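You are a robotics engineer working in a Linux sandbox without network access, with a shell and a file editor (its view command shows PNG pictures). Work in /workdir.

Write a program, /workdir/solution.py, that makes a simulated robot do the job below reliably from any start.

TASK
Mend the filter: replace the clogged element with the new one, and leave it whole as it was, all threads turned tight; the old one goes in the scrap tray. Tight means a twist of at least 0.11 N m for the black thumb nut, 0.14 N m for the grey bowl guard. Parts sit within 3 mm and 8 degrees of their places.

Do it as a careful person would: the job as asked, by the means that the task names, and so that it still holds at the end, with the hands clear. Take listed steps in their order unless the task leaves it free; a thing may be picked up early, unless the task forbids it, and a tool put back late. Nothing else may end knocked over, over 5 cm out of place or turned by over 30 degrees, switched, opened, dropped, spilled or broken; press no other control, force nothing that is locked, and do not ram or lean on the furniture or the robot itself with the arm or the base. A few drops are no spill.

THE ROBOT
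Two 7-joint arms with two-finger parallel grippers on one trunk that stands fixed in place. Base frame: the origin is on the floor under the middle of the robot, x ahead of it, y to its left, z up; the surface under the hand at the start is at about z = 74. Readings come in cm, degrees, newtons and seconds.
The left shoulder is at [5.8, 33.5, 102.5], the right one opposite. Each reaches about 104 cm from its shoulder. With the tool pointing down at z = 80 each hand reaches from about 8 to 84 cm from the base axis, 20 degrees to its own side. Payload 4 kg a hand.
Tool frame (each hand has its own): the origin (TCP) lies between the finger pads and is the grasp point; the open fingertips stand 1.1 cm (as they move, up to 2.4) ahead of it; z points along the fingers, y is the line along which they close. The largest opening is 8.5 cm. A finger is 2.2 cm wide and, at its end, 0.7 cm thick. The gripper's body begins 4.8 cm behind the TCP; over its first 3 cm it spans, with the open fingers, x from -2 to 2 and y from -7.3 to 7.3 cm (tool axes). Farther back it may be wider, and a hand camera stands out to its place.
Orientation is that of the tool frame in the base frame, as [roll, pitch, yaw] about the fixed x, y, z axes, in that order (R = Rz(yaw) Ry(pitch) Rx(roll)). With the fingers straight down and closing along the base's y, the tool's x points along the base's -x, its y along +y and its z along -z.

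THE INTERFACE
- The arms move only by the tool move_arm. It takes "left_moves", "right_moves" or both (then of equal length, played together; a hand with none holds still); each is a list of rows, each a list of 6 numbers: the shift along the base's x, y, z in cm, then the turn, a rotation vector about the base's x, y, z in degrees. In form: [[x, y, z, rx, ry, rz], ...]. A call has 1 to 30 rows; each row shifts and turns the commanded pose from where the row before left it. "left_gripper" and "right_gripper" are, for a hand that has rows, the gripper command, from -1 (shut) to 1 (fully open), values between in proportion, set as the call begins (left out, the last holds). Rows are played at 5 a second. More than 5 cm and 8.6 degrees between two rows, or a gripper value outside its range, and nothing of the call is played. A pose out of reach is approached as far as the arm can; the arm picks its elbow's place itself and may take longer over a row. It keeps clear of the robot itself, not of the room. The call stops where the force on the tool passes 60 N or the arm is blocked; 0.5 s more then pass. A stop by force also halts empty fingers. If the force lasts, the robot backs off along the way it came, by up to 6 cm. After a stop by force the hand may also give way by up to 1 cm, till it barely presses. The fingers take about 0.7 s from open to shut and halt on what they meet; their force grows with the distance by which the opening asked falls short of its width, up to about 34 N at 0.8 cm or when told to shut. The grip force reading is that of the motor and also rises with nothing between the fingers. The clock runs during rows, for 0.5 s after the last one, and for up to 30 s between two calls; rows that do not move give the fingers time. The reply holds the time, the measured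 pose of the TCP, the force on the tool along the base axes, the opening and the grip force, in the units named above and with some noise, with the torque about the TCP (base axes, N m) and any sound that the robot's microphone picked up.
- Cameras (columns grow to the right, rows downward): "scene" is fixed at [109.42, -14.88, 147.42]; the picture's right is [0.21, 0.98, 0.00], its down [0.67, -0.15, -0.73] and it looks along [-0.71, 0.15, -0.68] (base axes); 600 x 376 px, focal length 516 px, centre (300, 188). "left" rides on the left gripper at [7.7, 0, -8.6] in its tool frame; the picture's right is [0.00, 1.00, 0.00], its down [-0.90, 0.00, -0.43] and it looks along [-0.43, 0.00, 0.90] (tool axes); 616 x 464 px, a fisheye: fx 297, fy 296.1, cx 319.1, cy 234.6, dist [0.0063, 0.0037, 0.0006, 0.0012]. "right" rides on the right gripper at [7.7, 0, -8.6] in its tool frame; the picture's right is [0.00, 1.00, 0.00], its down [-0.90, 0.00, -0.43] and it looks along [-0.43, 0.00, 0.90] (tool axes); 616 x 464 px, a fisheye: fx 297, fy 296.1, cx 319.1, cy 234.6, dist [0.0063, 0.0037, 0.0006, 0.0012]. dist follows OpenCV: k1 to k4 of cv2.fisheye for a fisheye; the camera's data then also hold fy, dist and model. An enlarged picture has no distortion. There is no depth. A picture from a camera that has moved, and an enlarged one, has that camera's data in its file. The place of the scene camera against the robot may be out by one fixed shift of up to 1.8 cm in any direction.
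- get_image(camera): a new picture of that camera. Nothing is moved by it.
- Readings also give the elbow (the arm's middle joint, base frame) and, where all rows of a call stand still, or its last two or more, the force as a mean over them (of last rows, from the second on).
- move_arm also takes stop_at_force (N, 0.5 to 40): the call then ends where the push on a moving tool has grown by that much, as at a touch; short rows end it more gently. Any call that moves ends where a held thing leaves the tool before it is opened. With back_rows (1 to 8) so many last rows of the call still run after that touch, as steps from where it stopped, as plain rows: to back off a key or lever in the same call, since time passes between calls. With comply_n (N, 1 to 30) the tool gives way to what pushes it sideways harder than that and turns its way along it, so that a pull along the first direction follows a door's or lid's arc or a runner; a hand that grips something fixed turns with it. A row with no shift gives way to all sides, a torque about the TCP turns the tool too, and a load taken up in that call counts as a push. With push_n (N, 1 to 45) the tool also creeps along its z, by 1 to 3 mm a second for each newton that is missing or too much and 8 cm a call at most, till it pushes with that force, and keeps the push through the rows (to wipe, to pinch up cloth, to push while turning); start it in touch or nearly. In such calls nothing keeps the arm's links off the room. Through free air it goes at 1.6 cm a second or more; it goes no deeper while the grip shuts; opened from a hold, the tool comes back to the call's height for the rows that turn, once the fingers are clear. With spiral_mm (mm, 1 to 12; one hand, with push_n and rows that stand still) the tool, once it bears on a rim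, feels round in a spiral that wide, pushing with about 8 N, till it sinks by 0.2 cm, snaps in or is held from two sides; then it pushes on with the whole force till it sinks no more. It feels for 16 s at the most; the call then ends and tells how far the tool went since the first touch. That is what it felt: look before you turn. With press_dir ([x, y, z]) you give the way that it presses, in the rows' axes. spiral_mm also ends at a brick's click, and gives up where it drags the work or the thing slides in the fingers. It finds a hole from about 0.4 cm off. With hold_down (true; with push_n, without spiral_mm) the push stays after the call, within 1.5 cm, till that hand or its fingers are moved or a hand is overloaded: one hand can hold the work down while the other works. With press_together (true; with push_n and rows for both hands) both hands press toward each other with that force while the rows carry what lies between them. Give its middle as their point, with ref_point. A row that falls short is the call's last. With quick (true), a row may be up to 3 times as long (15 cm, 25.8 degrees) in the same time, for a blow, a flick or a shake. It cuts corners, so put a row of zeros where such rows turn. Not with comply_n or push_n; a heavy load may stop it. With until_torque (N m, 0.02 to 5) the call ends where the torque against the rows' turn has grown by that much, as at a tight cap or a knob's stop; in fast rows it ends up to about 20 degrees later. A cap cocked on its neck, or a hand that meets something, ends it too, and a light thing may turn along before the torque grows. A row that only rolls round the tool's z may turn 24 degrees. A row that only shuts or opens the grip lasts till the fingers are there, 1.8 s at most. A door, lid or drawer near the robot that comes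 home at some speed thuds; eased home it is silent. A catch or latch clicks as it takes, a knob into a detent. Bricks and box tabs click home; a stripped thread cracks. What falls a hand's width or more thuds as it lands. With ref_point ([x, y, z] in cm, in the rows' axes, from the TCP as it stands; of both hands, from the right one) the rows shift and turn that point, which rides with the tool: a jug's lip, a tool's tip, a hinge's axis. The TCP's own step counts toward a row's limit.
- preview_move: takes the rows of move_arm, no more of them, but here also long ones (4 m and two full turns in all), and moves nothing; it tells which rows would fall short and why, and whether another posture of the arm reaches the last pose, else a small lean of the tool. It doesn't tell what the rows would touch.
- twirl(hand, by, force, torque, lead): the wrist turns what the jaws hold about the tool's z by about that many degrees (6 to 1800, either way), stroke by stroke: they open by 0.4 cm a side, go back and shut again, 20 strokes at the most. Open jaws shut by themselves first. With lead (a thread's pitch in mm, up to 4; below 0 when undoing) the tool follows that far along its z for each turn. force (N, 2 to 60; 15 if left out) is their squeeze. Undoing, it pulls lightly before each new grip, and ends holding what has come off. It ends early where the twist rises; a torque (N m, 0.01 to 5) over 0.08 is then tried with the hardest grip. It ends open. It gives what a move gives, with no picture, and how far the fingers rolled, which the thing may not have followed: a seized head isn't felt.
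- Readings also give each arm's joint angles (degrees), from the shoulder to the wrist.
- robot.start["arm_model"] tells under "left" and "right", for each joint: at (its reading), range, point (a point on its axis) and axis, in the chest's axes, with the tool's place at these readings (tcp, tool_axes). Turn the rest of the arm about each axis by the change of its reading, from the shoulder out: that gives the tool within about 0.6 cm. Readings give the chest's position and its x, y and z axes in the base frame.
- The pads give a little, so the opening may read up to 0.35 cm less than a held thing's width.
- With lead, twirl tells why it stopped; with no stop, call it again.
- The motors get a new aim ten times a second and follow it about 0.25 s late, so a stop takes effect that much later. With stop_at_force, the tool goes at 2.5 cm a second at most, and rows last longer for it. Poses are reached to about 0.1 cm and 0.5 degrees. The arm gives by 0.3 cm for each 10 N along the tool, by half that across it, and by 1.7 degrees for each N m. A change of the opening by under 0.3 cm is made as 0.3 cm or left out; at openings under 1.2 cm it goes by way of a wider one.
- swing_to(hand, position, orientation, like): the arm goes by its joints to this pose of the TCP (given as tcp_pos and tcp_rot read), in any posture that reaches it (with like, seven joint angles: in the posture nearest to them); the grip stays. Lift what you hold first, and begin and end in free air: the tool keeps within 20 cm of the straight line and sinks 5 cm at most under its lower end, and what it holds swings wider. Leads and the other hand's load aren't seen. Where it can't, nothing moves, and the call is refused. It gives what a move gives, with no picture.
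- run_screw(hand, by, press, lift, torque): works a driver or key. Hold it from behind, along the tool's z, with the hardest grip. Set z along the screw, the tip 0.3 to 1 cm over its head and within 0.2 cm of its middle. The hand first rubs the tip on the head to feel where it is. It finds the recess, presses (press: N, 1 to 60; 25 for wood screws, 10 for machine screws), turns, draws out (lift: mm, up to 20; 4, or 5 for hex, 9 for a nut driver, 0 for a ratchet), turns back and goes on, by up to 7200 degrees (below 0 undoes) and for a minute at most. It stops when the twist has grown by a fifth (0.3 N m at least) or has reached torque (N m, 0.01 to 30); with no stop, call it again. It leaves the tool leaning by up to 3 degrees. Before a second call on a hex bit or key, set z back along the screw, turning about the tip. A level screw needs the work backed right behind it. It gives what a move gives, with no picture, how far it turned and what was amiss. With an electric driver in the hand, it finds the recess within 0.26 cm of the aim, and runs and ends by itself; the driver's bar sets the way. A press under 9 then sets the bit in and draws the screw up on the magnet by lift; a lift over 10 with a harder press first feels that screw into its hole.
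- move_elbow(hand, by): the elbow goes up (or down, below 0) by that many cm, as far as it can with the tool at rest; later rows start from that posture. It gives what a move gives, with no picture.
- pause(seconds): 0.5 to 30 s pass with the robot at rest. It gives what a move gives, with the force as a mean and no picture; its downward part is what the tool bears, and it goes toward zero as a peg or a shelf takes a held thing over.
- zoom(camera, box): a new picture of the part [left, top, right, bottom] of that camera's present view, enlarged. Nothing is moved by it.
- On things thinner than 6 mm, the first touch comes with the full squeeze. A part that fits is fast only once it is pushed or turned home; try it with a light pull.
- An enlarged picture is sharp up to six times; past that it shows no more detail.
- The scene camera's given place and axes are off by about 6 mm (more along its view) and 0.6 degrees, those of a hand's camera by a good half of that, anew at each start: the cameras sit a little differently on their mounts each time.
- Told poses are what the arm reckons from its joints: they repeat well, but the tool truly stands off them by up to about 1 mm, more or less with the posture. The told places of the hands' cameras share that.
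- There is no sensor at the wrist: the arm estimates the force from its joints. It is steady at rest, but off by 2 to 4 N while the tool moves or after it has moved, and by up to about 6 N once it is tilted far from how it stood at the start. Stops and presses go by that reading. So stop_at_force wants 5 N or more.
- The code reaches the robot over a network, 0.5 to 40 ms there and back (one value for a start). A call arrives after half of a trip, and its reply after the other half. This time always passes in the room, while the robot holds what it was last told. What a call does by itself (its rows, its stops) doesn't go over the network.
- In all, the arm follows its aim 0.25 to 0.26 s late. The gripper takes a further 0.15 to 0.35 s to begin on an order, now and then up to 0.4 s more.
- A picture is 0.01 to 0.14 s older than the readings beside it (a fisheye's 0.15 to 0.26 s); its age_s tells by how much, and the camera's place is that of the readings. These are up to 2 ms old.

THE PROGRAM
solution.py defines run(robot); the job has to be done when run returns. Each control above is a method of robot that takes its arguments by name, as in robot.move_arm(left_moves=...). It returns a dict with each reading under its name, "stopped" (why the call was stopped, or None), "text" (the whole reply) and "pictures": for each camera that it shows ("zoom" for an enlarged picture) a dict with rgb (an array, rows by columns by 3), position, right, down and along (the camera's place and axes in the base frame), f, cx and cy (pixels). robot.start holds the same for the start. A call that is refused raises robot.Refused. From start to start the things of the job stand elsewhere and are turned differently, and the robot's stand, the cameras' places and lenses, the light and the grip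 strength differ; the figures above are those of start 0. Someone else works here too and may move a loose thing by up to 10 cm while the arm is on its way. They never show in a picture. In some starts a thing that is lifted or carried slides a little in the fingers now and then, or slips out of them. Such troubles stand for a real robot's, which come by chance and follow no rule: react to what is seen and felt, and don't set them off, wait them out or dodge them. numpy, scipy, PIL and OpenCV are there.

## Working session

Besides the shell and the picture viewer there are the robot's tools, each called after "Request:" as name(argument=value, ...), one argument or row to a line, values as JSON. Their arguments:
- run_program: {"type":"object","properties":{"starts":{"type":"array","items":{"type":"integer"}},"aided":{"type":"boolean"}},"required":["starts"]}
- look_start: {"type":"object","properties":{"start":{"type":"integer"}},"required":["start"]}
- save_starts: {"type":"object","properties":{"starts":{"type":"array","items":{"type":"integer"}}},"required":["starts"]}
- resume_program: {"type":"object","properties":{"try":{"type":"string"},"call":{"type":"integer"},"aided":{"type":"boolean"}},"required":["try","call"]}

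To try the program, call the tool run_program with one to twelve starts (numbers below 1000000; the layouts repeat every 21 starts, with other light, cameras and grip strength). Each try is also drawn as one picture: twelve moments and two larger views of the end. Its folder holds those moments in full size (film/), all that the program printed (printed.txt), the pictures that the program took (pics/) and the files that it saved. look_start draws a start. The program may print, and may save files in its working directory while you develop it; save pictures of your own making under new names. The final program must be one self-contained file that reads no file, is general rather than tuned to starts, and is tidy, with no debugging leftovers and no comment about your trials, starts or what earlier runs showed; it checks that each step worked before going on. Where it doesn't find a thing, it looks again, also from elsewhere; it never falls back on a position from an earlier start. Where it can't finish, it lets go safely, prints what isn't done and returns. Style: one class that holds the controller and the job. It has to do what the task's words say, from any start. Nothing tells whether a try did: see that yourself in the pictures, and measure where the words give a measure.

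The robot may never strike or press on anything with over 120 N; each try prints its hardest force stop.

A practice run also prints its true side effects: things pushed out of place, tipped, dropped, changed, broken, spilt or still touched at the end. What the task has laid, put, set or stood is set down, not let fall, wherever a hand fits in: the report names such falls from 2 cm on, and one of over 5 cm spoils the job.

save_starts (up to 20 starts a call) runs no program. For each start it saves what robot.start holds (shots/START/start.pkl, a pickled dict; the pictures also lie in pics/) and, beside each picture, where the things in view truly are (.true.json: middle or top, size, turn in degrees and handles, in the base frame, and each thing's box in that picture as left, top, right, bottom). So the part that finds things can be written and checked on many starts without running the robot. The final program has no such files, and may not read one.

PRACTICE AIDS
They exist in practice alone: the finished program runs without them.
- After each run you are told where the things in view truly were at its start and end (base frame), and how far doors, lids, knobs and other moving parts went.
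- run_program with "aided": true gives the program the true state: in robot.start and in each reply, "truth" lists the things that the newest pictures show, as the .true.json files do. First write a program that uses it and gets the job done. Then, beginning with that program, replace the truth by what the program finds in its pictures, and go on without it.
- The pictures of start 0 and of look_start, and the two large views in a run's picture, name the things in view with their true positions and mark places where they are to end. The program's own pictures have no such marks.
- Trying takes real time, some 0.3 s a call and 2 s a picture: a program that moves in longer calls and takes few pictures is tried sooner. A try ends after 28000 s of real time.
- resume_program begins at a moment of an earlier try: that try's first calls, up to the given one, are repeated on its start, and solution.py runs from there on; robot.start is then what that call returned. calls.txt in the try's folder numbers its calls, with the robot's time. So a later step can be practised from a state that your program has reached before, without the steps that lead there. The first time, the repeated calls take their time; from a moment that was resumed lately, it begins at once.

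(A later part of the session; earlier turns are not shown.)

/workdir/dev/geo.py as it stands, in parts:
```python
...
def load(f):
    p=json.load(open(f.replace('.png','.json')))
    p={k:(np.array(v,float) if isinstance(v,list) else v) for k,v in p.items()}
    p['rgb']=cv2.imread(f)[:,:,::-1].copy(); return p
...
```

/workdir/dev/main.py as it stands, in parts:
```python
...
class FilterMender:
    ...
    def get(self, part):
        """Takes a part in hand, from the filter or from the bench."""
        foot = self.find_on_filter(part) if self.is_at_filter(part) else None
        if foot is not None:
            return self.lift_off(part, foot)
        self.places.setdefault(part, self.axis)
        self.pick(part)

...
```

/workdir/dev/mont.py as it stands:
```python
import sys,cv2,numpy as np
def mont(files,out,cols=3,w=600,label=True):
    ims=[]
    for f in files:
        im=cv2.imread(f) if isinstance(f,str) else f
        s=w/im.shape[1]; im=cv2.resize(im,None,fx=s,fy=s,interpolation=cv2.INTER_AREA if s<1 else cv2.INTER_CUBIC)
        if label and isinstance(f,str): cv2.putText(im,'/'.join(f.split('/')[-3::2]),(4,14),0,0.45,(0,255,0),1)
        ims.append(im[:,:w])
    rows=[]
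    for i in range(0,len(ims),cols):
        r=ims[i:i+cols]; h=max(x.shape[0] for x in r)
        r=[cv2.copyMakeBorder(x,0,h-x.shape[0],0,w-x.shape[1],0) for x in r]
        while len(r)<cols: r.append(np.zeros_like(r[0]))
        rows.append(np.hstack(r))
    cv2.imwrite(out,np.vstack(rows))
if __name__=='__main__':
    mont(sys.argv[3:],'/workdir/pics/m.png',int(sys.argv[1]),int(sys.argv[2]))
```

```bash
cd /workdir; cut -c1-260 runs/019_start7/dev.txt
```

```text
   6.6 find_filter -> ..  
  10.2 measure bowl guard [65.2  -1.04 78.76] -> [66.12 -0.65 77.96]  
  13.9 measure bowl guard [65.2  -1.04 78.76] -> [65.76 -1.22 77.75]  
  17.6 measure bowl guard [65.2  -1.04 78.76] -> [65.44 -0.72 77.97]  
  21.2 measure bowl guard [65.2  -1.04 78.76] -> [65.79 -0.26 77.88]  
  25.9    stop [65.77 -0.77 88.98] [-0.7, -1.2, 0.0] 3.01 stopped in row 9 (right hand): the force on the tool changed by as much as was asked; the commanded pose now lies on the row's line, as far along as t 
  26.6 calibrate -> .. (array([65.78, -0.69, 74.09]), array([ 8.11,  0.  , -9.34]), array([ 0.16, -0.64,  0.01])) 
  26.6 spot new element .. [65.78 -0.69 74.09] -> [83.9  -9.09 74.09]  
  26.6 find_tray .. [65.78 -0.69 74.09] -> True [53.78 15.56 74.09] 
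  30.3 measure bowl guard [65.78 -0.69 79.15] -> [65.76 -0.63 78.7 ]  
  30.3 find_on_filter bowl guard -> [65.75 -0.68 78.79] ('gap', array([-0.03,  0.01, -0.06])) 
  69.8 unscrew bowl guard [65.75 -0.68 78.79] -> None  
  69.8 take_hold bowl guard [65.71 -0.68 79.52] -> None (array([ 0.02, -0.  ,  6.8 ]), 4.76, 29.8) 
  71.7 best_posture bowl guard [52.78 -0.69 74.09] -> [  4.99 155.09   0.  ]  
  71.7 parking_place bowl guard -> [52.78 -0.69 74.09]  
  71.7 best_posture bowl guard [52.78 -0.69 74.09] -> [  4.99 155.09   0.  ]  
  77.2    stop [52.64 -0.68 80.81] [-0.4, -0.7, 1.4] 4.76 stopped in row 7 (right hand): the force on the tool changed by as much as was asked; the commanded pose now lies on the row's line, as far along as t 
  77.2 sink [52.78 -0.69 74.09] 155.09 0 -> -0.08  
  78.3 release -> None  
  79.7 measure bowl guard [52.78 -0.69 74.09] -> [52.76 -0.69 73.91]  
  83.8 measure filter cover [65.78 -0.69 78.99] -> [65.69 -0.66 78.65]  
  83.8 find_on_filter filter cover -> [65.67 -0.65 78.69] ('gap', array([-0.11,  0.04,  0.  ])) 
  91.2 take_hold filter cover [65.67 -0.65 78.69] -> None (array([-0.09, -0.  ,  6.67]), 3.99, 29.2) 
  93.0 best_posture filter cover [ 60.78 -12.69  74.09] -> [  3.91 155.85   0.  ]  
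  93.0 parking_place filter cover -> [ 60.78 -12.69  74.09]  
  93.0 best_posture filter cover [ 60.78 -12.69  74.09] -> [  3.91 155.85   0.  ]  
  98.3    stop [ 60.72 -12.63  80.74] [0.1, -0.8, 0.1] 3.99 stopped in row 7 (right hand): the force on the tool changed by as much as was asked; the commanded pose now lies on the row's line, as far along as t 
  98.3 sink [ 60.78 -12.69  74.09] 155.85 0 -> -0.02  
  99.7 release -> None  
 101.2 measure filter cover [ 60.78 -12.69  74.09] -> [ 60.86 -12.64  73.95]  
 107.4 measure thumb nut [65.78 -0.69 84.29] -> [65.73 -0.63 83.84]  
 107.4 find_on_filter thumb nut -> [65.79 -0.66 83.72] ('gap', array([ 0.01,  0.03, -0.27])) 
 228.6 unscrew thumb nut [65.79 -0.66 83.72] -> None  
 228.6 take_hold thumb nut [65.82 -0.72 84.73] -> None (array([-0.01, -0.  ,  2.55]), 2.27, 29.7) 
 229.3 best_posture thumb nut [ 70.78 -18.19  74.09] -> [  3.1  118.34   0.  ]  
 229.3 parking_place thumb nut -> [ 70.78 -18.19  74.09]  
 229.3 best_posture thumb nut [ 70.78 -18.19  74.09] -> [  3.1  118.34   0.  ]  
 235.1    stop [ 70.76 -18.18  76.45] [0.0, -0.5, 1.0] 2.27 stopped in row 7 (right hand): the force on the tool changed by as much as was asked; the commanded pose now lies on the row's line, as far along as t 
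 235.1 sink [ 70.78 -18.19  74.09] 118.34 0 -> -0.19  
 236.4 release -> None  
 237.7 measure thumb nut [ 70.78 -18.19  74.09] -> [ 70.73 -18.13  74.01]  
 243.3 measure baffle [65.78 -0.69 83.39] -> [65.82 -0.65 82.96]  
 243.3 find_on_filter baffle -> [65.78 -0.58 83.09] ('gap', array([0.  , 0.11, 0.  ])) 
 249.2 take_hold baffle [65.78 -0.58 83.09] -> None (array([0.03, 0.  , 2.57]), 3.01, 29.8) 
 250.5 best_posture baffle [45.28  8.31 74.09] -> [  2.1  106.83   0.  ]  
 250.5 parking_place baffle -> [45.28  8.31 74.09]  
 250.5 best_posture baffle [45.28  8.31 74.09] -> [  2.1  106.83   0.  ]  
 254.4    stop [45.3   8.25 79.16] [-0.2, -1.6, -1.3] 0.0 stopped in row 6 (right hand): the held thing left the tool; the commanded pose is now the measured one 
 259.3 spot baffle .. [45.26  8.28 74.09] -> [45.98  8.28 74.09]  
 259.3 best_posture baffle [45.98  8.28 74.09] -> [ 2.11 91.3   0.  ]  
 262.6 measure baffle [45.98  8.28 74.09] -> [46.02  8.39 74.02]  
 268.6 take_hold baffle [46.02  8.43 74.09] -> None (array([-0.06,  0.  ,  2.45]), 3.08, 29.9) 
 268.6 best_posture baffle [45.28  8.31 74.09] -> [ 2.58 91.83  0.  ]  
 268.6 parking_place baffle -> [45.28  8.31 74.09]  
 268.6 best_posture baffle [45.28  8.31 74.09] -> [ 2.58 91.83  0.  ]  
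 271.8    stop [45.24  8.48 76.52] [0.1, -1.9, 0.9] 3.08 stopped in row 7 (right hand): the force on the tool changed by as much as was asked; the commanded pose now lies on the row's line, as far along as t 
 271.8 sink [45.28  8.31 74.09] 91.83 0 -> -0.02  
 272.7 release -> None  
 273.8 measure baffle [45.28  8.31 74.09] -> [45.25  8.3  74.01]  
 280.0 measure clogged element [65.78 -0.69 80.19] -> [65.77 -0.63 79.89]  
 280.0 find_on_filter clogged element -> [65.77 -0.63 79.89] ('gap', array([-0.01,  0.06,  0.  ])) 
 285.6 take_hold clogged element [65.77 -0.63 79.89] -> None (array([-0.08, -0.  ,  3.43]), 2.42, 29.3) 
 289.6 find_tray .. [53.78 15.56 74.09] -> True [53.03 16.31 74.09] 
 289.6 best_posture clogged element [53.03 16.31 74.49] -> [ 2.09 76.68  0.  ]  
 294.9    stop [53.22 16.52 77.93] [-0.3, -2.4, 0.2] 2.42 stopped in row 7 (right hand): the force on the tool changed by as much as was asked; the commanded pose now lies on the row's line, as far along as t 
 294.9 sink [53.03 16.31 74.49] 76.68 0 -> 0.01  
 296.2 release -> None  
 297.5 measure clogged element [53.03 16.31 74.49] -> [53.11 16.25 74.38]  
 299.3 find_tray .. [53.03 16.31 74.09] -> True [52.91 16.43 74.09] 
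 303.4 spot new element .. [83.9  -9.09 74.09] -> [84.62 -9.45 74.09]  
 303.4 best_posture new element [84.62 -9.45 74.09] -> [ 2.72 17.04 21.  ]  
 308.1 measure new element [84.62 -9.45 74.09] -> [84.77 -9.48 74.04]  
 314.5 take_hold new element [84.78 -9.48 74.09] -> None (array([-0.58, -0.  ,  3.62]), 2.45, 29.9) 
 325.0    stop [65.09 -0.87 83.45] [0.1, -0.6, 0.1] 2.45 stopped in row 15 (right hand): the force on the tool changed by as much as was asked; the commanded pose now lies on the row's line, as far along as  
 325.0 sink [65.78 -0.69 79.89] 17.04 21.0 -> -0.03  
 326.4 release -> None  
 331.0 measure new element [65.78 -0.69 80.19] -> [65.78 -0.64 79.86]  
 331.0 find_on_filter new element -> [65.8  -0.63 79.89] ('gap', array([0.02, 0.06, 0.  ])) 
 335.7 spot baffle .. [45.25  8.41 74.07] -> [45.13  8.41 74.09]  
 335.7 best_posture baffle [45.13  8.41 74.09] -> [ 3.02 17.02  0.  ]  
 338.5 measure baffle [45.13  8.41 74.09] -> [45.29  8.27 73.99]  
 344.2 take_hold baffle [45.34  8.29 74.09] -> None (array([-0.03,  0.  ,  2.47]), 3.01, 29.5) 
 355.0    stop [65.73 -0.65 85.58] [-1.3, -1.1, 1.1] 3.01 stopped in row 9 (right hand): the force on the tool changed by as much as was asked; the commanded pose now lies on the row's line, as far along as t 
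 355.0 sink [65.78 -0.69 83.09] 118.8 0 -> 0.02  
 356.3 release -> None  
 358.3 measure baffle [65.78 -0.69 83.39] -> [65.76 -0.73 82.95]  
 358.3 find_on_filter baffle -> [65.72 -0.66 83.09] ('gap', array([-0.06,  0.03,  0.  ])) 
 362.3 spot thumb nut .. [ 70.77 -18.18  73.9 ] -> [ 70.65 -18.06  74.09]  
 362.3 best_posture thumb nut [ 70.65 -18.06  74.09] -> [  3.01 118.47   0.  ]  
 365.2 measure thumb nut [ 70.65 -18.06  74.09] -> [ 70.76 -18.12  74.  ]  
 371.2 take_hold thumb nut [ 70.73 -18.07  74.09] -> None (array([-0.1,  0. ,  2.5]), 2.24, 29.8) 
 378.4    stop [65.69 -0.54 87.08] [-1.1, -0.8, 1.0] 2.24 stopped in row 6 (right hand): the force on the tool changed by as much as was asked; the commanded pose now lies on the row's line, as far along as t 
 378.4 sink [65.78 -0.69 84.59] 118.8 0 -> -0.01  
 379.5 release -> None  
 381.7 measure thumb nut [65.78 -0.69 84.29] -> [65.76 -0.66 84.5 ]  
 381.7 find_on_filter thumb nut -> [65.77 -0.7  84.44] ('gap', array([-0.01, -0.  ,  0.45])) 
 524.7 tighten thumb nut [65.77 -0.7  84.44] -> None (array([65.74, -0.71, 86.39]), 247.0, 4) 
 527.1 measure thumb nut [65.78 -0.69 84.29] -> [65.78 -0.71 83.84]  
 527.1 find_on_filter thumb nut -> [65.79 -0.7  83.87] ('gap', array([ 0.01, -0.01, -0.12])) 
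 531.0 spot filter cover .. [ 60.78 -12.62  74.07] -> [ 61.02 -12.5   74.09]  
 531.0 best_posture filter cover [ 61.02 -12.5   74.09] -> [ 4.47 50.94  0.  ]  
 533.4 measure filter cover [ 61.02 -12.5   74.09] -> [ 60.89 -12.66  73.92]  
 541.6 take_hold filter cover [ 60.94 -12.58  74.09] -> None (array([0.05, 0.  , 6.6 ]), 3.95, 29.5) 
 553.2    stop [65.79 -0.67 85.31] [-0.7, -0.8, 0.2] 3.95 stopped in row 18 (right hand): the force on the tool changed by as much as was asked; the commanded pose now lies on the row's line, as far along as  
 553.2 sink [65.78 -0.69 78.69] 118.8 0 -> 0.02  
 554.4 release -> None  
 557.0 measure filter cover [65.78 -0.69 78.99] -> [65.81 -0.63 78.67]  
 557.0 find_on_filter filter cover -> [65.81 -0.62 78.69] ('gap', array([0.03, 0.07, 0.  ])) 
 560.1 spot bowl guard .. [52.62 -0.69 74.01] -> [52.74 -0.69 74.09]  
 560.1 best_posture bowl guard [52.74 -0.69 74.09] -> [  4.23 125.12   0.  ]  
 562.7 measure bowl guard [52.74 -0.69 74.09] -> [52.77 -0.7  73.89]  
 570.1 take_hold bowl guard [52.71 -0.61 74.09] -> None (array([-0.03,  0.  ,  6.81]), 4.76, 29.6) 
 571.7    stop [52.72 -0.62 89.97] [-0.9, -0.3, -1.0] 3.18 stopped in row 7 (right hand): the held thing left the tool; the commanded pose is now the measured one 
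 576.0 spot bowl guard .. [52.76 -0.64 74.09] -> None  
 582.4 spot bowl guard .. [52.76 -0.64 74.09] -> None  
 589.0 spot bowl guard .. [52.76 -0.64 74.09] -> None  
 593.1 spot bowl guard .. [52.76 -0.64 74.09] -> None  
 596.1 spot bowl guard .. [52.76 -0.64 74.09] -> None  
 598.1 spot bowl guard .. [52.76 -0.64 74.09] -> None  
 600.7 spot bowl guard .. [52.76 -0.64 74.09] -> None  
 603.5 spot bowl guard .. [52.76 -0.64 74.09] -> None  
 606.2 spot bowl guard .. [52.76 -0.64 74.09] -> None  
 611.3 spot bowl guard .. [52.76 -0.64 74.09] -> None  
 614.7 spot bowl guard .. [52.76 -0.64 74.09] -> None  
 621.4 spot bowl guard .. [52.76 -0.64 74.09] -> None  
 625.4 spot bowl guard .. [52.76 -0.64 74.09] -> None  
 628.4 spot bowl guard .. [52.76 -0.64 74.09] -> None  
 630.3 spot bowl guard .. [52.76 -0.64 74.09] -> None  
 632.9 spot bowl guard .. [52.76 -0.64 74.09] -> None  
 635.8 spot bowl guard .. [52.76 -0.64 74.09] -> None  
 638.5 spot bowl guard .. [52.76 -0.64 74.09] -> None  
 643.7 spot bowl guard .. [52.76 -0.64 74.09] -> None  
 647.2 spot bowl guard .. [52.76 -0.64 74.09] -> None  
 653.7 spot bowl guard .. [52.76 -0.64 74.09] -> None  
 657.8 spot bowl guard .. [52.76 -0.64 74.09] -> None  
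 660.8 spot bowl guard .. [52.76 -0.64 74.09] -> None  
 662.9 spot bowl guard .. [52.76 -0.64 74.09] -> None  
 665.5 spot bowl guard .. [52.76 -0.64 74.09] -> None  
 668.3 spot bowl guard .. [52.76 -0.64 74.09] -> None  
 671.0 spot bowl guard .. [52.76 -0.64 74.09] -> None  
 676.1 spot bowl guard .. [52.76 -0.64 74.09] -> None  
 679.6 spot bowl guard .. [52.76 -0.64 74.09] -> None  
 686.2 spot bowl guard .. [52.76 -0.64 74.09] -> None  
 690.3 spot bowl guard .. [52.76 -0.64 74.09] -> None  
 693.3 spot bowl guard .. [52.76 -0.64 74.09] -> None  
 695.4 spot bowl guard .. [52.76 -0.64 74.09] -> None  
 698.0 spot bowl guard .. [52.76 -0.64 74.09] -> None  
 700.8 spot bowl guard .. [52.76 -0.64 74.09] -> None  
 703.5 spot bowl guard .. [52.76 -0.64 74.09] -> None  
 708.8 spot bowl guard .. [52.76 -0.64 74.09] -> None  
 712.1 spot bowl guard .. [52.76 -0.64 74.09] -> None  
 718.8 spot bowl guard .. [52.76 -0.64 74.09] -> None  
 722.8 spot bowl guard .. [52.76 -0.64 74.09] -> None  
 725.8 spot bowl guard .. [52.76 -0.64 74.09] -> None  
 727.9 spot bowl guard .. [52.76 -0.64 74.09] -> None  
 730.4 spot bowl guard .. [52.76 -0.64 74.09] -> None  
 733.2 spot bowl guard .. [52.76 -0.64 74.09] -> None  
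 735.9 spot bowl guard .. [52.76 -0.64 74.09] -> None  
```

```bash
cd /workdir; cut -c1-230 runs/019_start19/dev.txt | sed -n 45,200p; ls runs/019_start19
```

```text
 274.9 parking_place thumb nut -> [57.47  6.97 74.03]  
 274.9 best_posture thumb nut [57.47  6.97 74.03] -> [  2.29 -51.82   0.  ]  
 282.5    stop [57.45  7.   76.53] [-1.2, 0.3, -0.1] 2.28 stopped in row 7 (right hand): the force on the tool changed by as much as was asked; the commanded pose now lies on the row's line, as far along as t 
 282.5 sink [57.47  6.97 74.03] -51.82 0 -> -0.0  
 283.8 release -> None  
 285.1 measure thumb nut [57.47  6.97 74.03] -> [57.1   6.72 74.06]  
 290.6 measure baffle [56.97 -4.03 83.33] -> [56.99 -4.03 82.94]  
 290.6 find_on_filter baffle -> [57.02 -4.07 83.03] ('gap', array([ 0.06, -0.04,  0.  ])) 
 295.1 take_hold baffle [57.02 -4.07 83.03] -> None (array([0.02, 0.  , 2.53]), 3.04, 29.8) 
 296.3 best_posture baffle [45.47 -6.53 74.03] -> [  2.41 -10.64   0.  ]  
 296.3 parking_place baffle -> [45.47 -6.53 74.03]  
 296.3 best_posture baffle [45.47 -6.53 74.03] -> [  2.41 -10.64   0.  ]  
 301.8    stop [45.43 -6.47 76.54] [0.6, -1.4, 1.9] 3.04 stopped in row 7 (right hand): the force on the tool changed by as much as was asked; the commanded pose now lies on the row's line, as far along as t 
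 301.8 sink [45.47 -6.53 74.03] -10.64 0 -> -0.02  
 302.9 release -> None  
 304.0 measure baffle [45.47 -6.53 74.03] -> [45.44 -6.49 74.03]  
 309.0 measure clogged element [56.97 -4.03 80.13] -> [57.1 -4.  79.9]  
 309.0 find_on_filter clogged element -> [57.06 -3.99 79.83] ('gap', array([0.09, 0.03, 0.  ])) 
 313.9 take_hold clogged element [57.06 -3.99 79.83] -> None (array([-0.02,  0.  ,  3.43]), 2.44, 29.8) 
 318.0 find_tray .. [35.97 -1.03 74.03] -> True [35.97 -0.78 74.03] 
 318.0 best_posture clogged element [35.97 -0.78 74.43] -> [  2.06 -57.49   0.  ]  
 323.9    stop [35.92 -0.82 77.87] [-0.1, 1.0, 0.4] 2.44 stopped in row 7 (right hand): the force on the tool changed by as much as was asked; the commanded pose now lies on the row's line, as far along as t 
 323.9 sink [35.97 -0.78 74.43] -57.49 0 -> 0.01  
 325.0 release -> None  
 326.4 measure clogged element [35.97 -0.78 74.43] -> [35.91 -0.77 74.42]  
 328.2 find_tray .. [35.97 -0.78 74.03] -> True [35.72 -1.03 74.03] 
 330.9 spot new element .. [49.29  4.85 74.03] -> [49.05  4.61 74.03]  
 330.9 best_posture new element [49.05  4.61 74.03] -> [  2.42 -63.48   0.  ]  
 333.9 measure new element [49.05  4.61 74.03] -> [49.02  4.53 74.11]  
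 340.5 take_hold new element [48.99  4.57 74.03] -> None (array([-0.08, -0.  ,  3.39]), 2.41, 29.1) 
 354.7    stop [57.02 -3.95 82.97] [0.2, 0.6, 1.3] 2.41 stopped in row 15 (right hand): the force on the tool changed by as much as was asked; the commanded pose now lies on the row's line, as far along as  
 354.7 sink [56.97 -4.03 79.83] 120.05 0 -> -0.25  
 355.8 release -> None  
 358.2 measure new element [56.97 -4.03 80.13] -> [57.02 -4.   79.88]  
 358.2 find_on_filter new element -> [57.04 -4.02 79.83] ('gap', array([0.07, 0.  , 0.  ])) 
 362.2 spot baffle .. [45.46 -6.47 74.01] -> [45.34 -6.59 74.03]  
 362.2 best_posture baffle [45.34 -6.59 74.03] -> [  2.53 169.38   0.  ]  
 366.5 measure baffle [45.34 -6.59 74.03] -> [45.39 -6.49 74.04]  
 372.9 take_hold baffle [45.4  -6.49 74.03] -> None (array([0.01, 0.  , 2.53]), 3.04, 29.4) 
 380.7    stop [57.   -4.   85.55] [0.5, -0.5, 0.7] 3.04 stopped in row 9 (right hand): the force on the tool changed by as much as was asked; the commanded pose now lies on the row's line, as far along as t 
 380.7 sink [56.97 -4.03 83.03] 120.05 0 -> -0.01  
 382.0 release -> None  
 384.1 measure baffle [56.97 -4.03 83.33] -> [56.94 -4.04 83.  ]  
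 384.1 find_on_filter baffle -> [56.93 -4.03 83.03] ('gap', array([-0.03, -0.  ,  0.  ])) 
 387.9 spot thumb nut .. [57.43  7.01 74.03] -> [34.51 -2.23 74.03]  
 387.9 best_posture thumb nut [34.51 -2.23 74.03] -> [ 0.22 47.63  0.  ]  
 392.8 measure thumb nut [34.51 -2.23 74.03] -> [34.69 -2.24 72.46]  
 395.8    stop [34.64 -2.25 76.66] [-0.8, 0.0, 1.5] 3.83 stopped in row 5 (right hand): the force on the tool changed by as much as was asked; the commanded pose now lies on the row's line, as far along as t 
 401.2 spot thumb nut .. [34.69 -2.24 72.46] -> [35.53 -1.04 74.03]  
 401.2 best_posture thumb nut [35.53 -1.04 74.03] -> [-0.09 32.69  0.  ]  
 404.4 measure thumb nut [35.53 -1.04 74.03] -> [33.65 -2.32 72.44]  
 407.4    stop [33.73 -2.33 76.66] [-0.4, 0.8, 1.7] 3.83 stopped in row 5 (right hand): the force on the tool changed by as much as was asked; the commanded pose now lies on the row's line, as far along as t 
 412.3 spot thumb nut .. [33.65 -2.32 72.44] -> [35.69 -1.48 74.03]  
 412.3 best_posture thumb nut [35.69 -1.48 74.03] -> [-0.07 77.15  0.  ]  
 416.2 measure thumb nut [35.69 -1.48 74.03] -> [35.53 -3.87 72.51]  
 419.1    stop [35.52 -3.89 76.67] [0.5, 0.0, 0.8] 3.83 stopped in row 5 (right hand): the force on the tool changed by as much as was asked; the commanded pose now lies on the row's line, as far along as t 
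 425.7 spot thumb nut .. [35.53 -3.87 72.51] -> [35.77 -2.07 74.03]  
 425.7 best_posture thumb nut [35.77 -2.07 74.03] -> [ 0.09 76.54  0.  ]  
 428.5 measure thumb nut [35.77 -2.07 74.03] -> [35.49 -3.65 72.51]  
 431.5    stop [35.39 -3.63 76.65] [-0.3, -1.0, 0.6] 3.83 stopped in row 6 (right hand): the force on the tool changed by as much as was asked; the commanded pose now lies on the row's line, as far along as t 
 436.6 spot thumb nut .. [35.49 -3.65 72.51] -> [35.73 -1.61 74.03]  
 436.6 best_posture thumb nut [35.73 -1.61 74.03] -> [ 0.02 77.    0.  ]  
 439.5 measure thumb nut [35.73 -1.61 74.03] -> [35.43 -3.81 72.47]  
 442.4    stop [35.46 -3.81 76.69] [-0.8, -0.7, 2.4] 3.83 stopped in row 5 (right hand): the force on the tool changed by as much as was asked; the commanded pose now lies on the row's line, as far along as t 
 447.8 spot thumb nut .. [35.43 -3.81 72.47] -> [35.79 -1.65 74.03]  
 447.8 best_posture thumb nut [35.79 -1.65 74.03] -> [-0.03 76.91  0.  ]  
 450.8 measure thumb nut [35.79 -1.65 74.03] -> [35.46 -3.78 72.47]  
 453.8    stop [35.45 -3.75 76.65] [-0.1, 0.3, 1.1] 3.83 stopped in row 6 (right hand): the force on the tool changed by as much as was asked; the commanded pose now lies on the row's line, as far along as t 
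calls.txt
dev.txt
film
film.png
pics
pics.json
printed.txt
solution.py
```

```bash
cd /workdir; ls runs/019_start19/pics | head -80; python3 - <<'E'
import json
for i,p in enumerate(json.load(open('runs/019_start19/pics.json'))): print(i,p['clock'],p['tcp'],p.get('model'))
E
cat runs/019_start19/printed.txt; sed -n 1,45p runs/019_start19/dev.txt | cut -c1-200
```

```text
000_left.json
000_left.png
000_right.json
000_right.png
000_scene.json
000_scene.png
003_right.json
003_right.png
006_right.json
006_right.png
009_right.json
009_right.png
010_zoom.json
010_zoom.png
013_right.json
013_right.png
014_zoom.json
014_zoom.png
016_right.json
016_right.png
017_zoom.json
017_zoom.png
020_right.json
020_right.png
021_zoom.json
021_zoom.png
029_zoom.json
029_zoom.png
075_zoom.json
075_zoom.png
080_zoom.json
080_zoom.png
094_zoom.json
094_zoom.png
100_zoom.json
100_zoom.png
186_right.json
186_right.png
189_right.json
189_right.png
192_zoom.json
192_zoom.png
206_zoom.json
206_zoom.png
211_zoom.json
211_zoom.png
223_zoom.json
223_zoom.png
228_zoom.json
228_zoom.png
235_right.json
235_right.png
241_zoom.json
241_zoom.png
243_right.json
243_right.png
247_right.json
247_right.png
250_zoom.json
250_zoom.png
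267_zoom.json
267_zoom.png
271_right.json
271_right.png
274_zoom.json
274_zoom.png
289_zoom.json
289_zoom.png
294_right.json
294_right.png
297_zoom.json
297_zoom.png
304_right.json
304_right.png
307_zoom.json
307_zoom.png
315_right.json
315_right.png
318_zoom.json
318_zoom.png
0 4.5 [45.99, -10.98, 108.02] fisheye
1 6.6 [47.96, -1.01, 108.0] fisheye
2 9.8 [56.46, -3.82, 93.91] fisheye
3 9.8 [56.46, -3.82, 93.91] None
4 13.5 [56.44, -3.82, 90.4] fisheye
5 13.5 [56.44, -3.82, 90.4] None
6 17.2 [56.46, -3.82, 93.98] fisheye
7 17.2 [56.46, -3.82, 93.98] None
8 20.9 [56.43, -3.87, 90.43] fisheye
9 20.9 [56.43, -3.87, 90.43] None
10 30.1 [57.06, -4.0, 91.09] None
11 93.4 [52.0, -16.05, 86.38] None
12 97.5 [56.94, -4.09, 91.92] None
13 114.6 [63.94, -14.98, 87.34] None
14 119.3 [56.91, -4.09, 89.59] None
15 258.6 [57.51, 6.95, 93.1] fisheye
16 265.3 [57.54, 6.94, 93.06] fisheye
17 268.7 [57.4, 8.64, 79.76] None
18 285.1 [57.44, 6.97, 79.66] None
19 290.6 [56.96, -4.12, 88.41] None
20 304.0 [45.43, -6.52, 79.47] None
21 309.0 [56.97, -4.07, 87.51] None
22 318.0 [35.92, -0.97, 93.08] fisheye
23 326.4 [35.94, -0.77, 82.1] None
24 328.2 [35.97, -0.78, 93.06] fisheye
25 330.9 [49.24, 4.9, 92.99] fisheye
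26 333.9 [49.07, 4.68, 81.73] None
27 358.2 [56.96, -4.1, 87.55] None
28 362.2 [45.4, -6.47, 93.02] fisheye
29 366.5 [45.3, -6.61, 79.43] None
30 384.1 [56.94, -4.1, 88.42] None
31 387.9 [57.42, 6.99, 92.98] fisheye
32 392.8 [34.44, -2.27, 79.69] None
33 401.2 [34.68, -2.26, 92.96] fisheye
34 404.4 [35.59, -1.02, 79.65] None
35 412.3 [33.57, -2.26, 93.0] fisheye
36 416.2 [35.62, -1.47, 79.71] None
37 425.7 [35.49, -3.84, 92.98] fisheye
38 428.5 [35.68, -2.03, 79.65] None
39 436.6 [35.52, -3.63, 93.04] fisheye
40 439.5 [35.76, -1.6, 79.71] None
41 447.8 [35.41, -3.77, 93.01] fisheye
42 450.8 [35.8, -1.63, 79.71] None
The thumb nut: it slipped out of the fingers.
The thumb nut: the fingers met something.
The thumb nut: the fingers met something.
The thumb nut: the fingers met something.
The thumb nut: the fingers met something.
The thumb nut: the fingers met something.
The thumb nut: the fingers met something.
Stopped: gave up on the thumb nut. Not done: fit the thumb nut, fit the filter cover, fit the bowl guard
   6.6 find_filter -> ..  
   9.8 measure bowl guard [56.44 -3.8  78.76] -> [56.62 -3.61 78.79]  
  13.5 measure bowl guard [56.44 -3.8  78.76] -> [57.33 -3.79 78.66]  
  17.2 measure bowl guard [56.44 -3.8  78.76] -> [57.33 -4.43 78.8 ]  
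  20.9 measure bowl guard [56.44 -3.8  78.76] -> [56.59 -4.28 78.66]  
  25.5    stop [56.9  -4.1  88.92] [0.4, 0.7, 1.2] 3.0 stopped in row 8 (right hand): the force on the tool changed by as much as was asked; the commanded pose now lies on the row's line, as far along
  26.2 calibrate -> .. (array([56.97, -4.03, 74.03]), array([ 7.52, -0.22, -8.6 ]), array([ 0.11, -0.5 ,  0.04])) 
  26.2 spot new element .. [56.97 -4.03 74.03] -> [49.29  4.85 74.03]  
  26.2 find_tray .. [56.97 -4.03 74.03] -> True [35.97 -1.03 74.03] 
  30.1 measure bowl guard [56.97 -4.03 79.09] -> [56.95 -4.01 78.72]  
  30.1 find_on_filter bowl guard -> [56.95 -4.02 78.74] ('gap', array([-0.01,  0.  , -0.05])) 
  83.2 unscrew bowl guard [56.95 -4.02 78.74] -> None  
  83.2 take_hold bowl guard [56.95 -4.02 79.55] -> None (array([ 0.04, -0.  ,  6.8 ]), 4.75, 29.2) 
  85.2 best_posture bowl guard [ 51.97 -16.03  74.03] -> [  4.01 155.84   0.  ]  
  85.2 parking_place bowl guard -> [ 51.97 -16.03  74.03]  
  85.2 best_posture bowl guard [ 51.97 -16.03  74.03] -> [  4.01 155.84   0.  ]  
  90.9    stop [ 51.97 -16.04  80.85] [-0.1, 1.0, 2.7] 4.75 stopped in row 7 (right hand): the force on the tool changed by as much as was asked; the commanded pose now lies on the row's line, as far 
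  90.9 sink [ 51.97 -16.03  74.03] 155.84 0 -> 0.02  
  92.0 release -> None  
  93.4 measure bowl guard [ 51.97 -16.03  74.03] -> [ 51.91 -16.08  74.02]  
  97.5 measure filter cover [56.97 -4.03 78.93] -> [56.89 -4.04 78.69]  
  97.5 find_on_filter filter cover -> [56.92 -4.05 78.63] ('gap', array([-0.05, -0.02,  0.  ])) 
 104.8 take_hold filter cover [56.92 -4.05 78.63] -> None (array([-0.02,  0.  ,  6.6 ]), 3.99, 29.2) 
 106.6 best_posture filter cover [ 63.97 -15.03  74.03] -> [  5.65 152.7    0.  ]  
 106.6 parking_place filter cover -> [ 63.97 -15.03  74.03]  
 106.6 best_posture filter cover [ 63.97 -15.03  74.03] -> [  5.65 152.7    0.  ]  
 111.9    stop [ 63.97 -15.    80.65] [-0.7, 0.1, 0.2] 3.99 stopped in row 7 (right hand): the force on the tool changed by as much as was asked; the commanded pose now lies on the row's line, as far 
 111.9 sink [ 63.97 -15.03  74.03] 152.7 0 -> 0.02  
 113.0 release -> None  
 114.6 measure filter cover [ 63.97 -15.03  74.03] -> [ 64.   -15.04  73.99]  
 119.3 measure thumb nut [56.97 -4.03 84.23] -> [56.99 -4.02 83.91]  
 119.3 find_on_filter thumb nut -> [56.97 -4.01 83.94] ('gap', array([0.01, 0.01, 0.01])) 
 249.3 unscrew thumb nut [56.97 -4.01 83.94] -> None  
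 249.3 take_hold thumb nut [56.99 -4.11 84.92] -> None (array([ 0.01, -0.  ,  2.55]), 2.24, 29.7) 
 250.8 best_posture thumb nut [57.47  6.97 74.03] -> [  1.87 143.18   0.  ]  
 250.8 parking_place thumb nut -> [57.47  6.97 74.03]  
 250.8 best_posture thumb nut [57.47  6.97 74.03] -> [  1.87 143.18   0.  ]  
 253.8    stop [57.52  6.93 79.06] [-0.3, 0.1, 0.2] 0.0 stopped in row 5 (right hand): the held thing left the tool; the commanded pose is now the measured one 
 258.6 spot thumb nut .. [57.51  6.95 74.03] -> None  
 265.3 spot thumb nut .. [57.51  6.95 74.03] -> [57.39  8.63 74.03]  
 265.3 best_posture thumb nut [57.39  8.63 74.03] -> [  1.65 -80.66   0.  ]  
 268.7 measure thumb nut [57.39  8.63 74.03] -> [57.43  8.43 74.13]  
 274.9 take_hold thumb nut [57.42  8.48 74.03] -> None (array([-0.01,  0.  ,  2.5 ]), 2.28, 29.6) 
 274.9 best_posture thumb nut [57.47  6.97 74.03] -> [  2.29 -51.82   0.  ]  
 274.9 parking_place thumb nut -> [57.47  6.97 74.03]  
```

View /workdir/runs/019_start19/film.png

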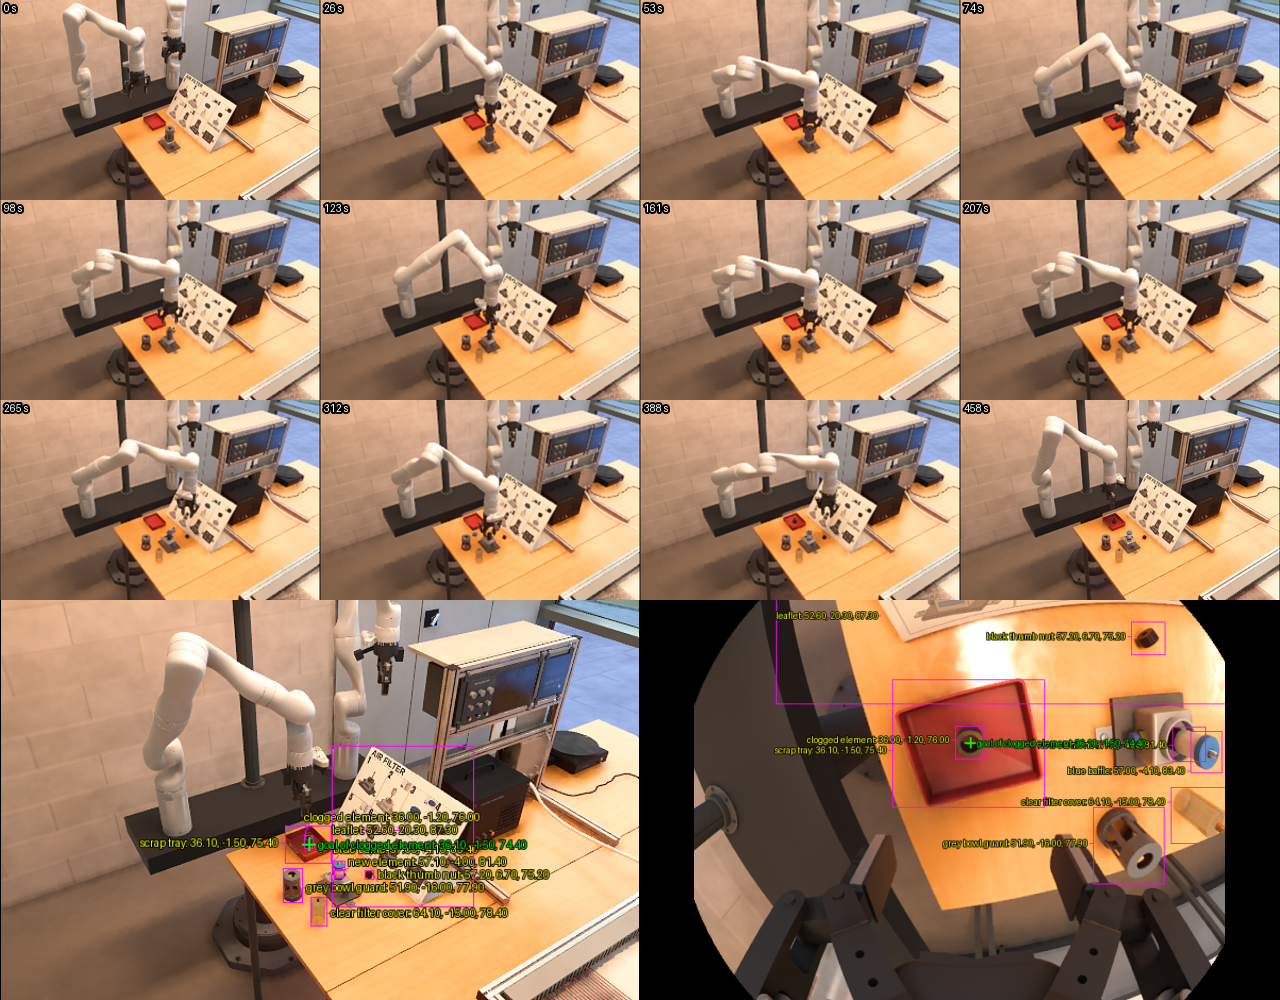

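```bash
cd /workdir; R=runs/019_start19/pics; python3 dev/mont.py 3 520 $R/186_right.png $R/189_right.png $R/192_zoom.png $R/206_zoom.png $R/294_right.png $R/297_zoom.png; sed -n 170,210p runs/019_start19/calls.txt | cut -c1-200
```

```text
170 280.5 s move_arm
171 282.5 s move_arm
172 283.8 s move_arm
173 285.1 s move_arm
174 285.2 s zoom
175 286.7 s move_arm
176 288.1 s move_arm
177 289.5 s move_arm
178 290.6 s move_arm
179 290.6 s zoom
180 292.4 s move_arm
181 293.1 s move_arm
182 293.8 s move_arm
183 295.1 s move_arm
184 296.3 s move_arm
185 298.1 s move_arm
186 299.8 s move_arm
187 301.8 s move_arm
188 302.9 s move_arm
189 304.0 s move_arm
190 304.0 s zoom
191 304.8 s move_arm
192 306.3 s move_arm
193 307.7 s move_arm
194 309.0 s move_arm
195 309.1 s zoom
196 311.4 s move_arm
197 312.1 s move_arm
198 313.9 s move_arm
199 315.5 s move_arm
200 318.0 s move_arm
201 318.0 s get_image
202 320.1 s move_arm
203 322.0 s move_arm
204 323.9 s move_arm
205 325.0 s move_arm
206 326.4 s move_arm
207 326.4 s zoom
208 328.2 s move_arm
209 328.2 s get_image
210 329.0 s move_arm
```

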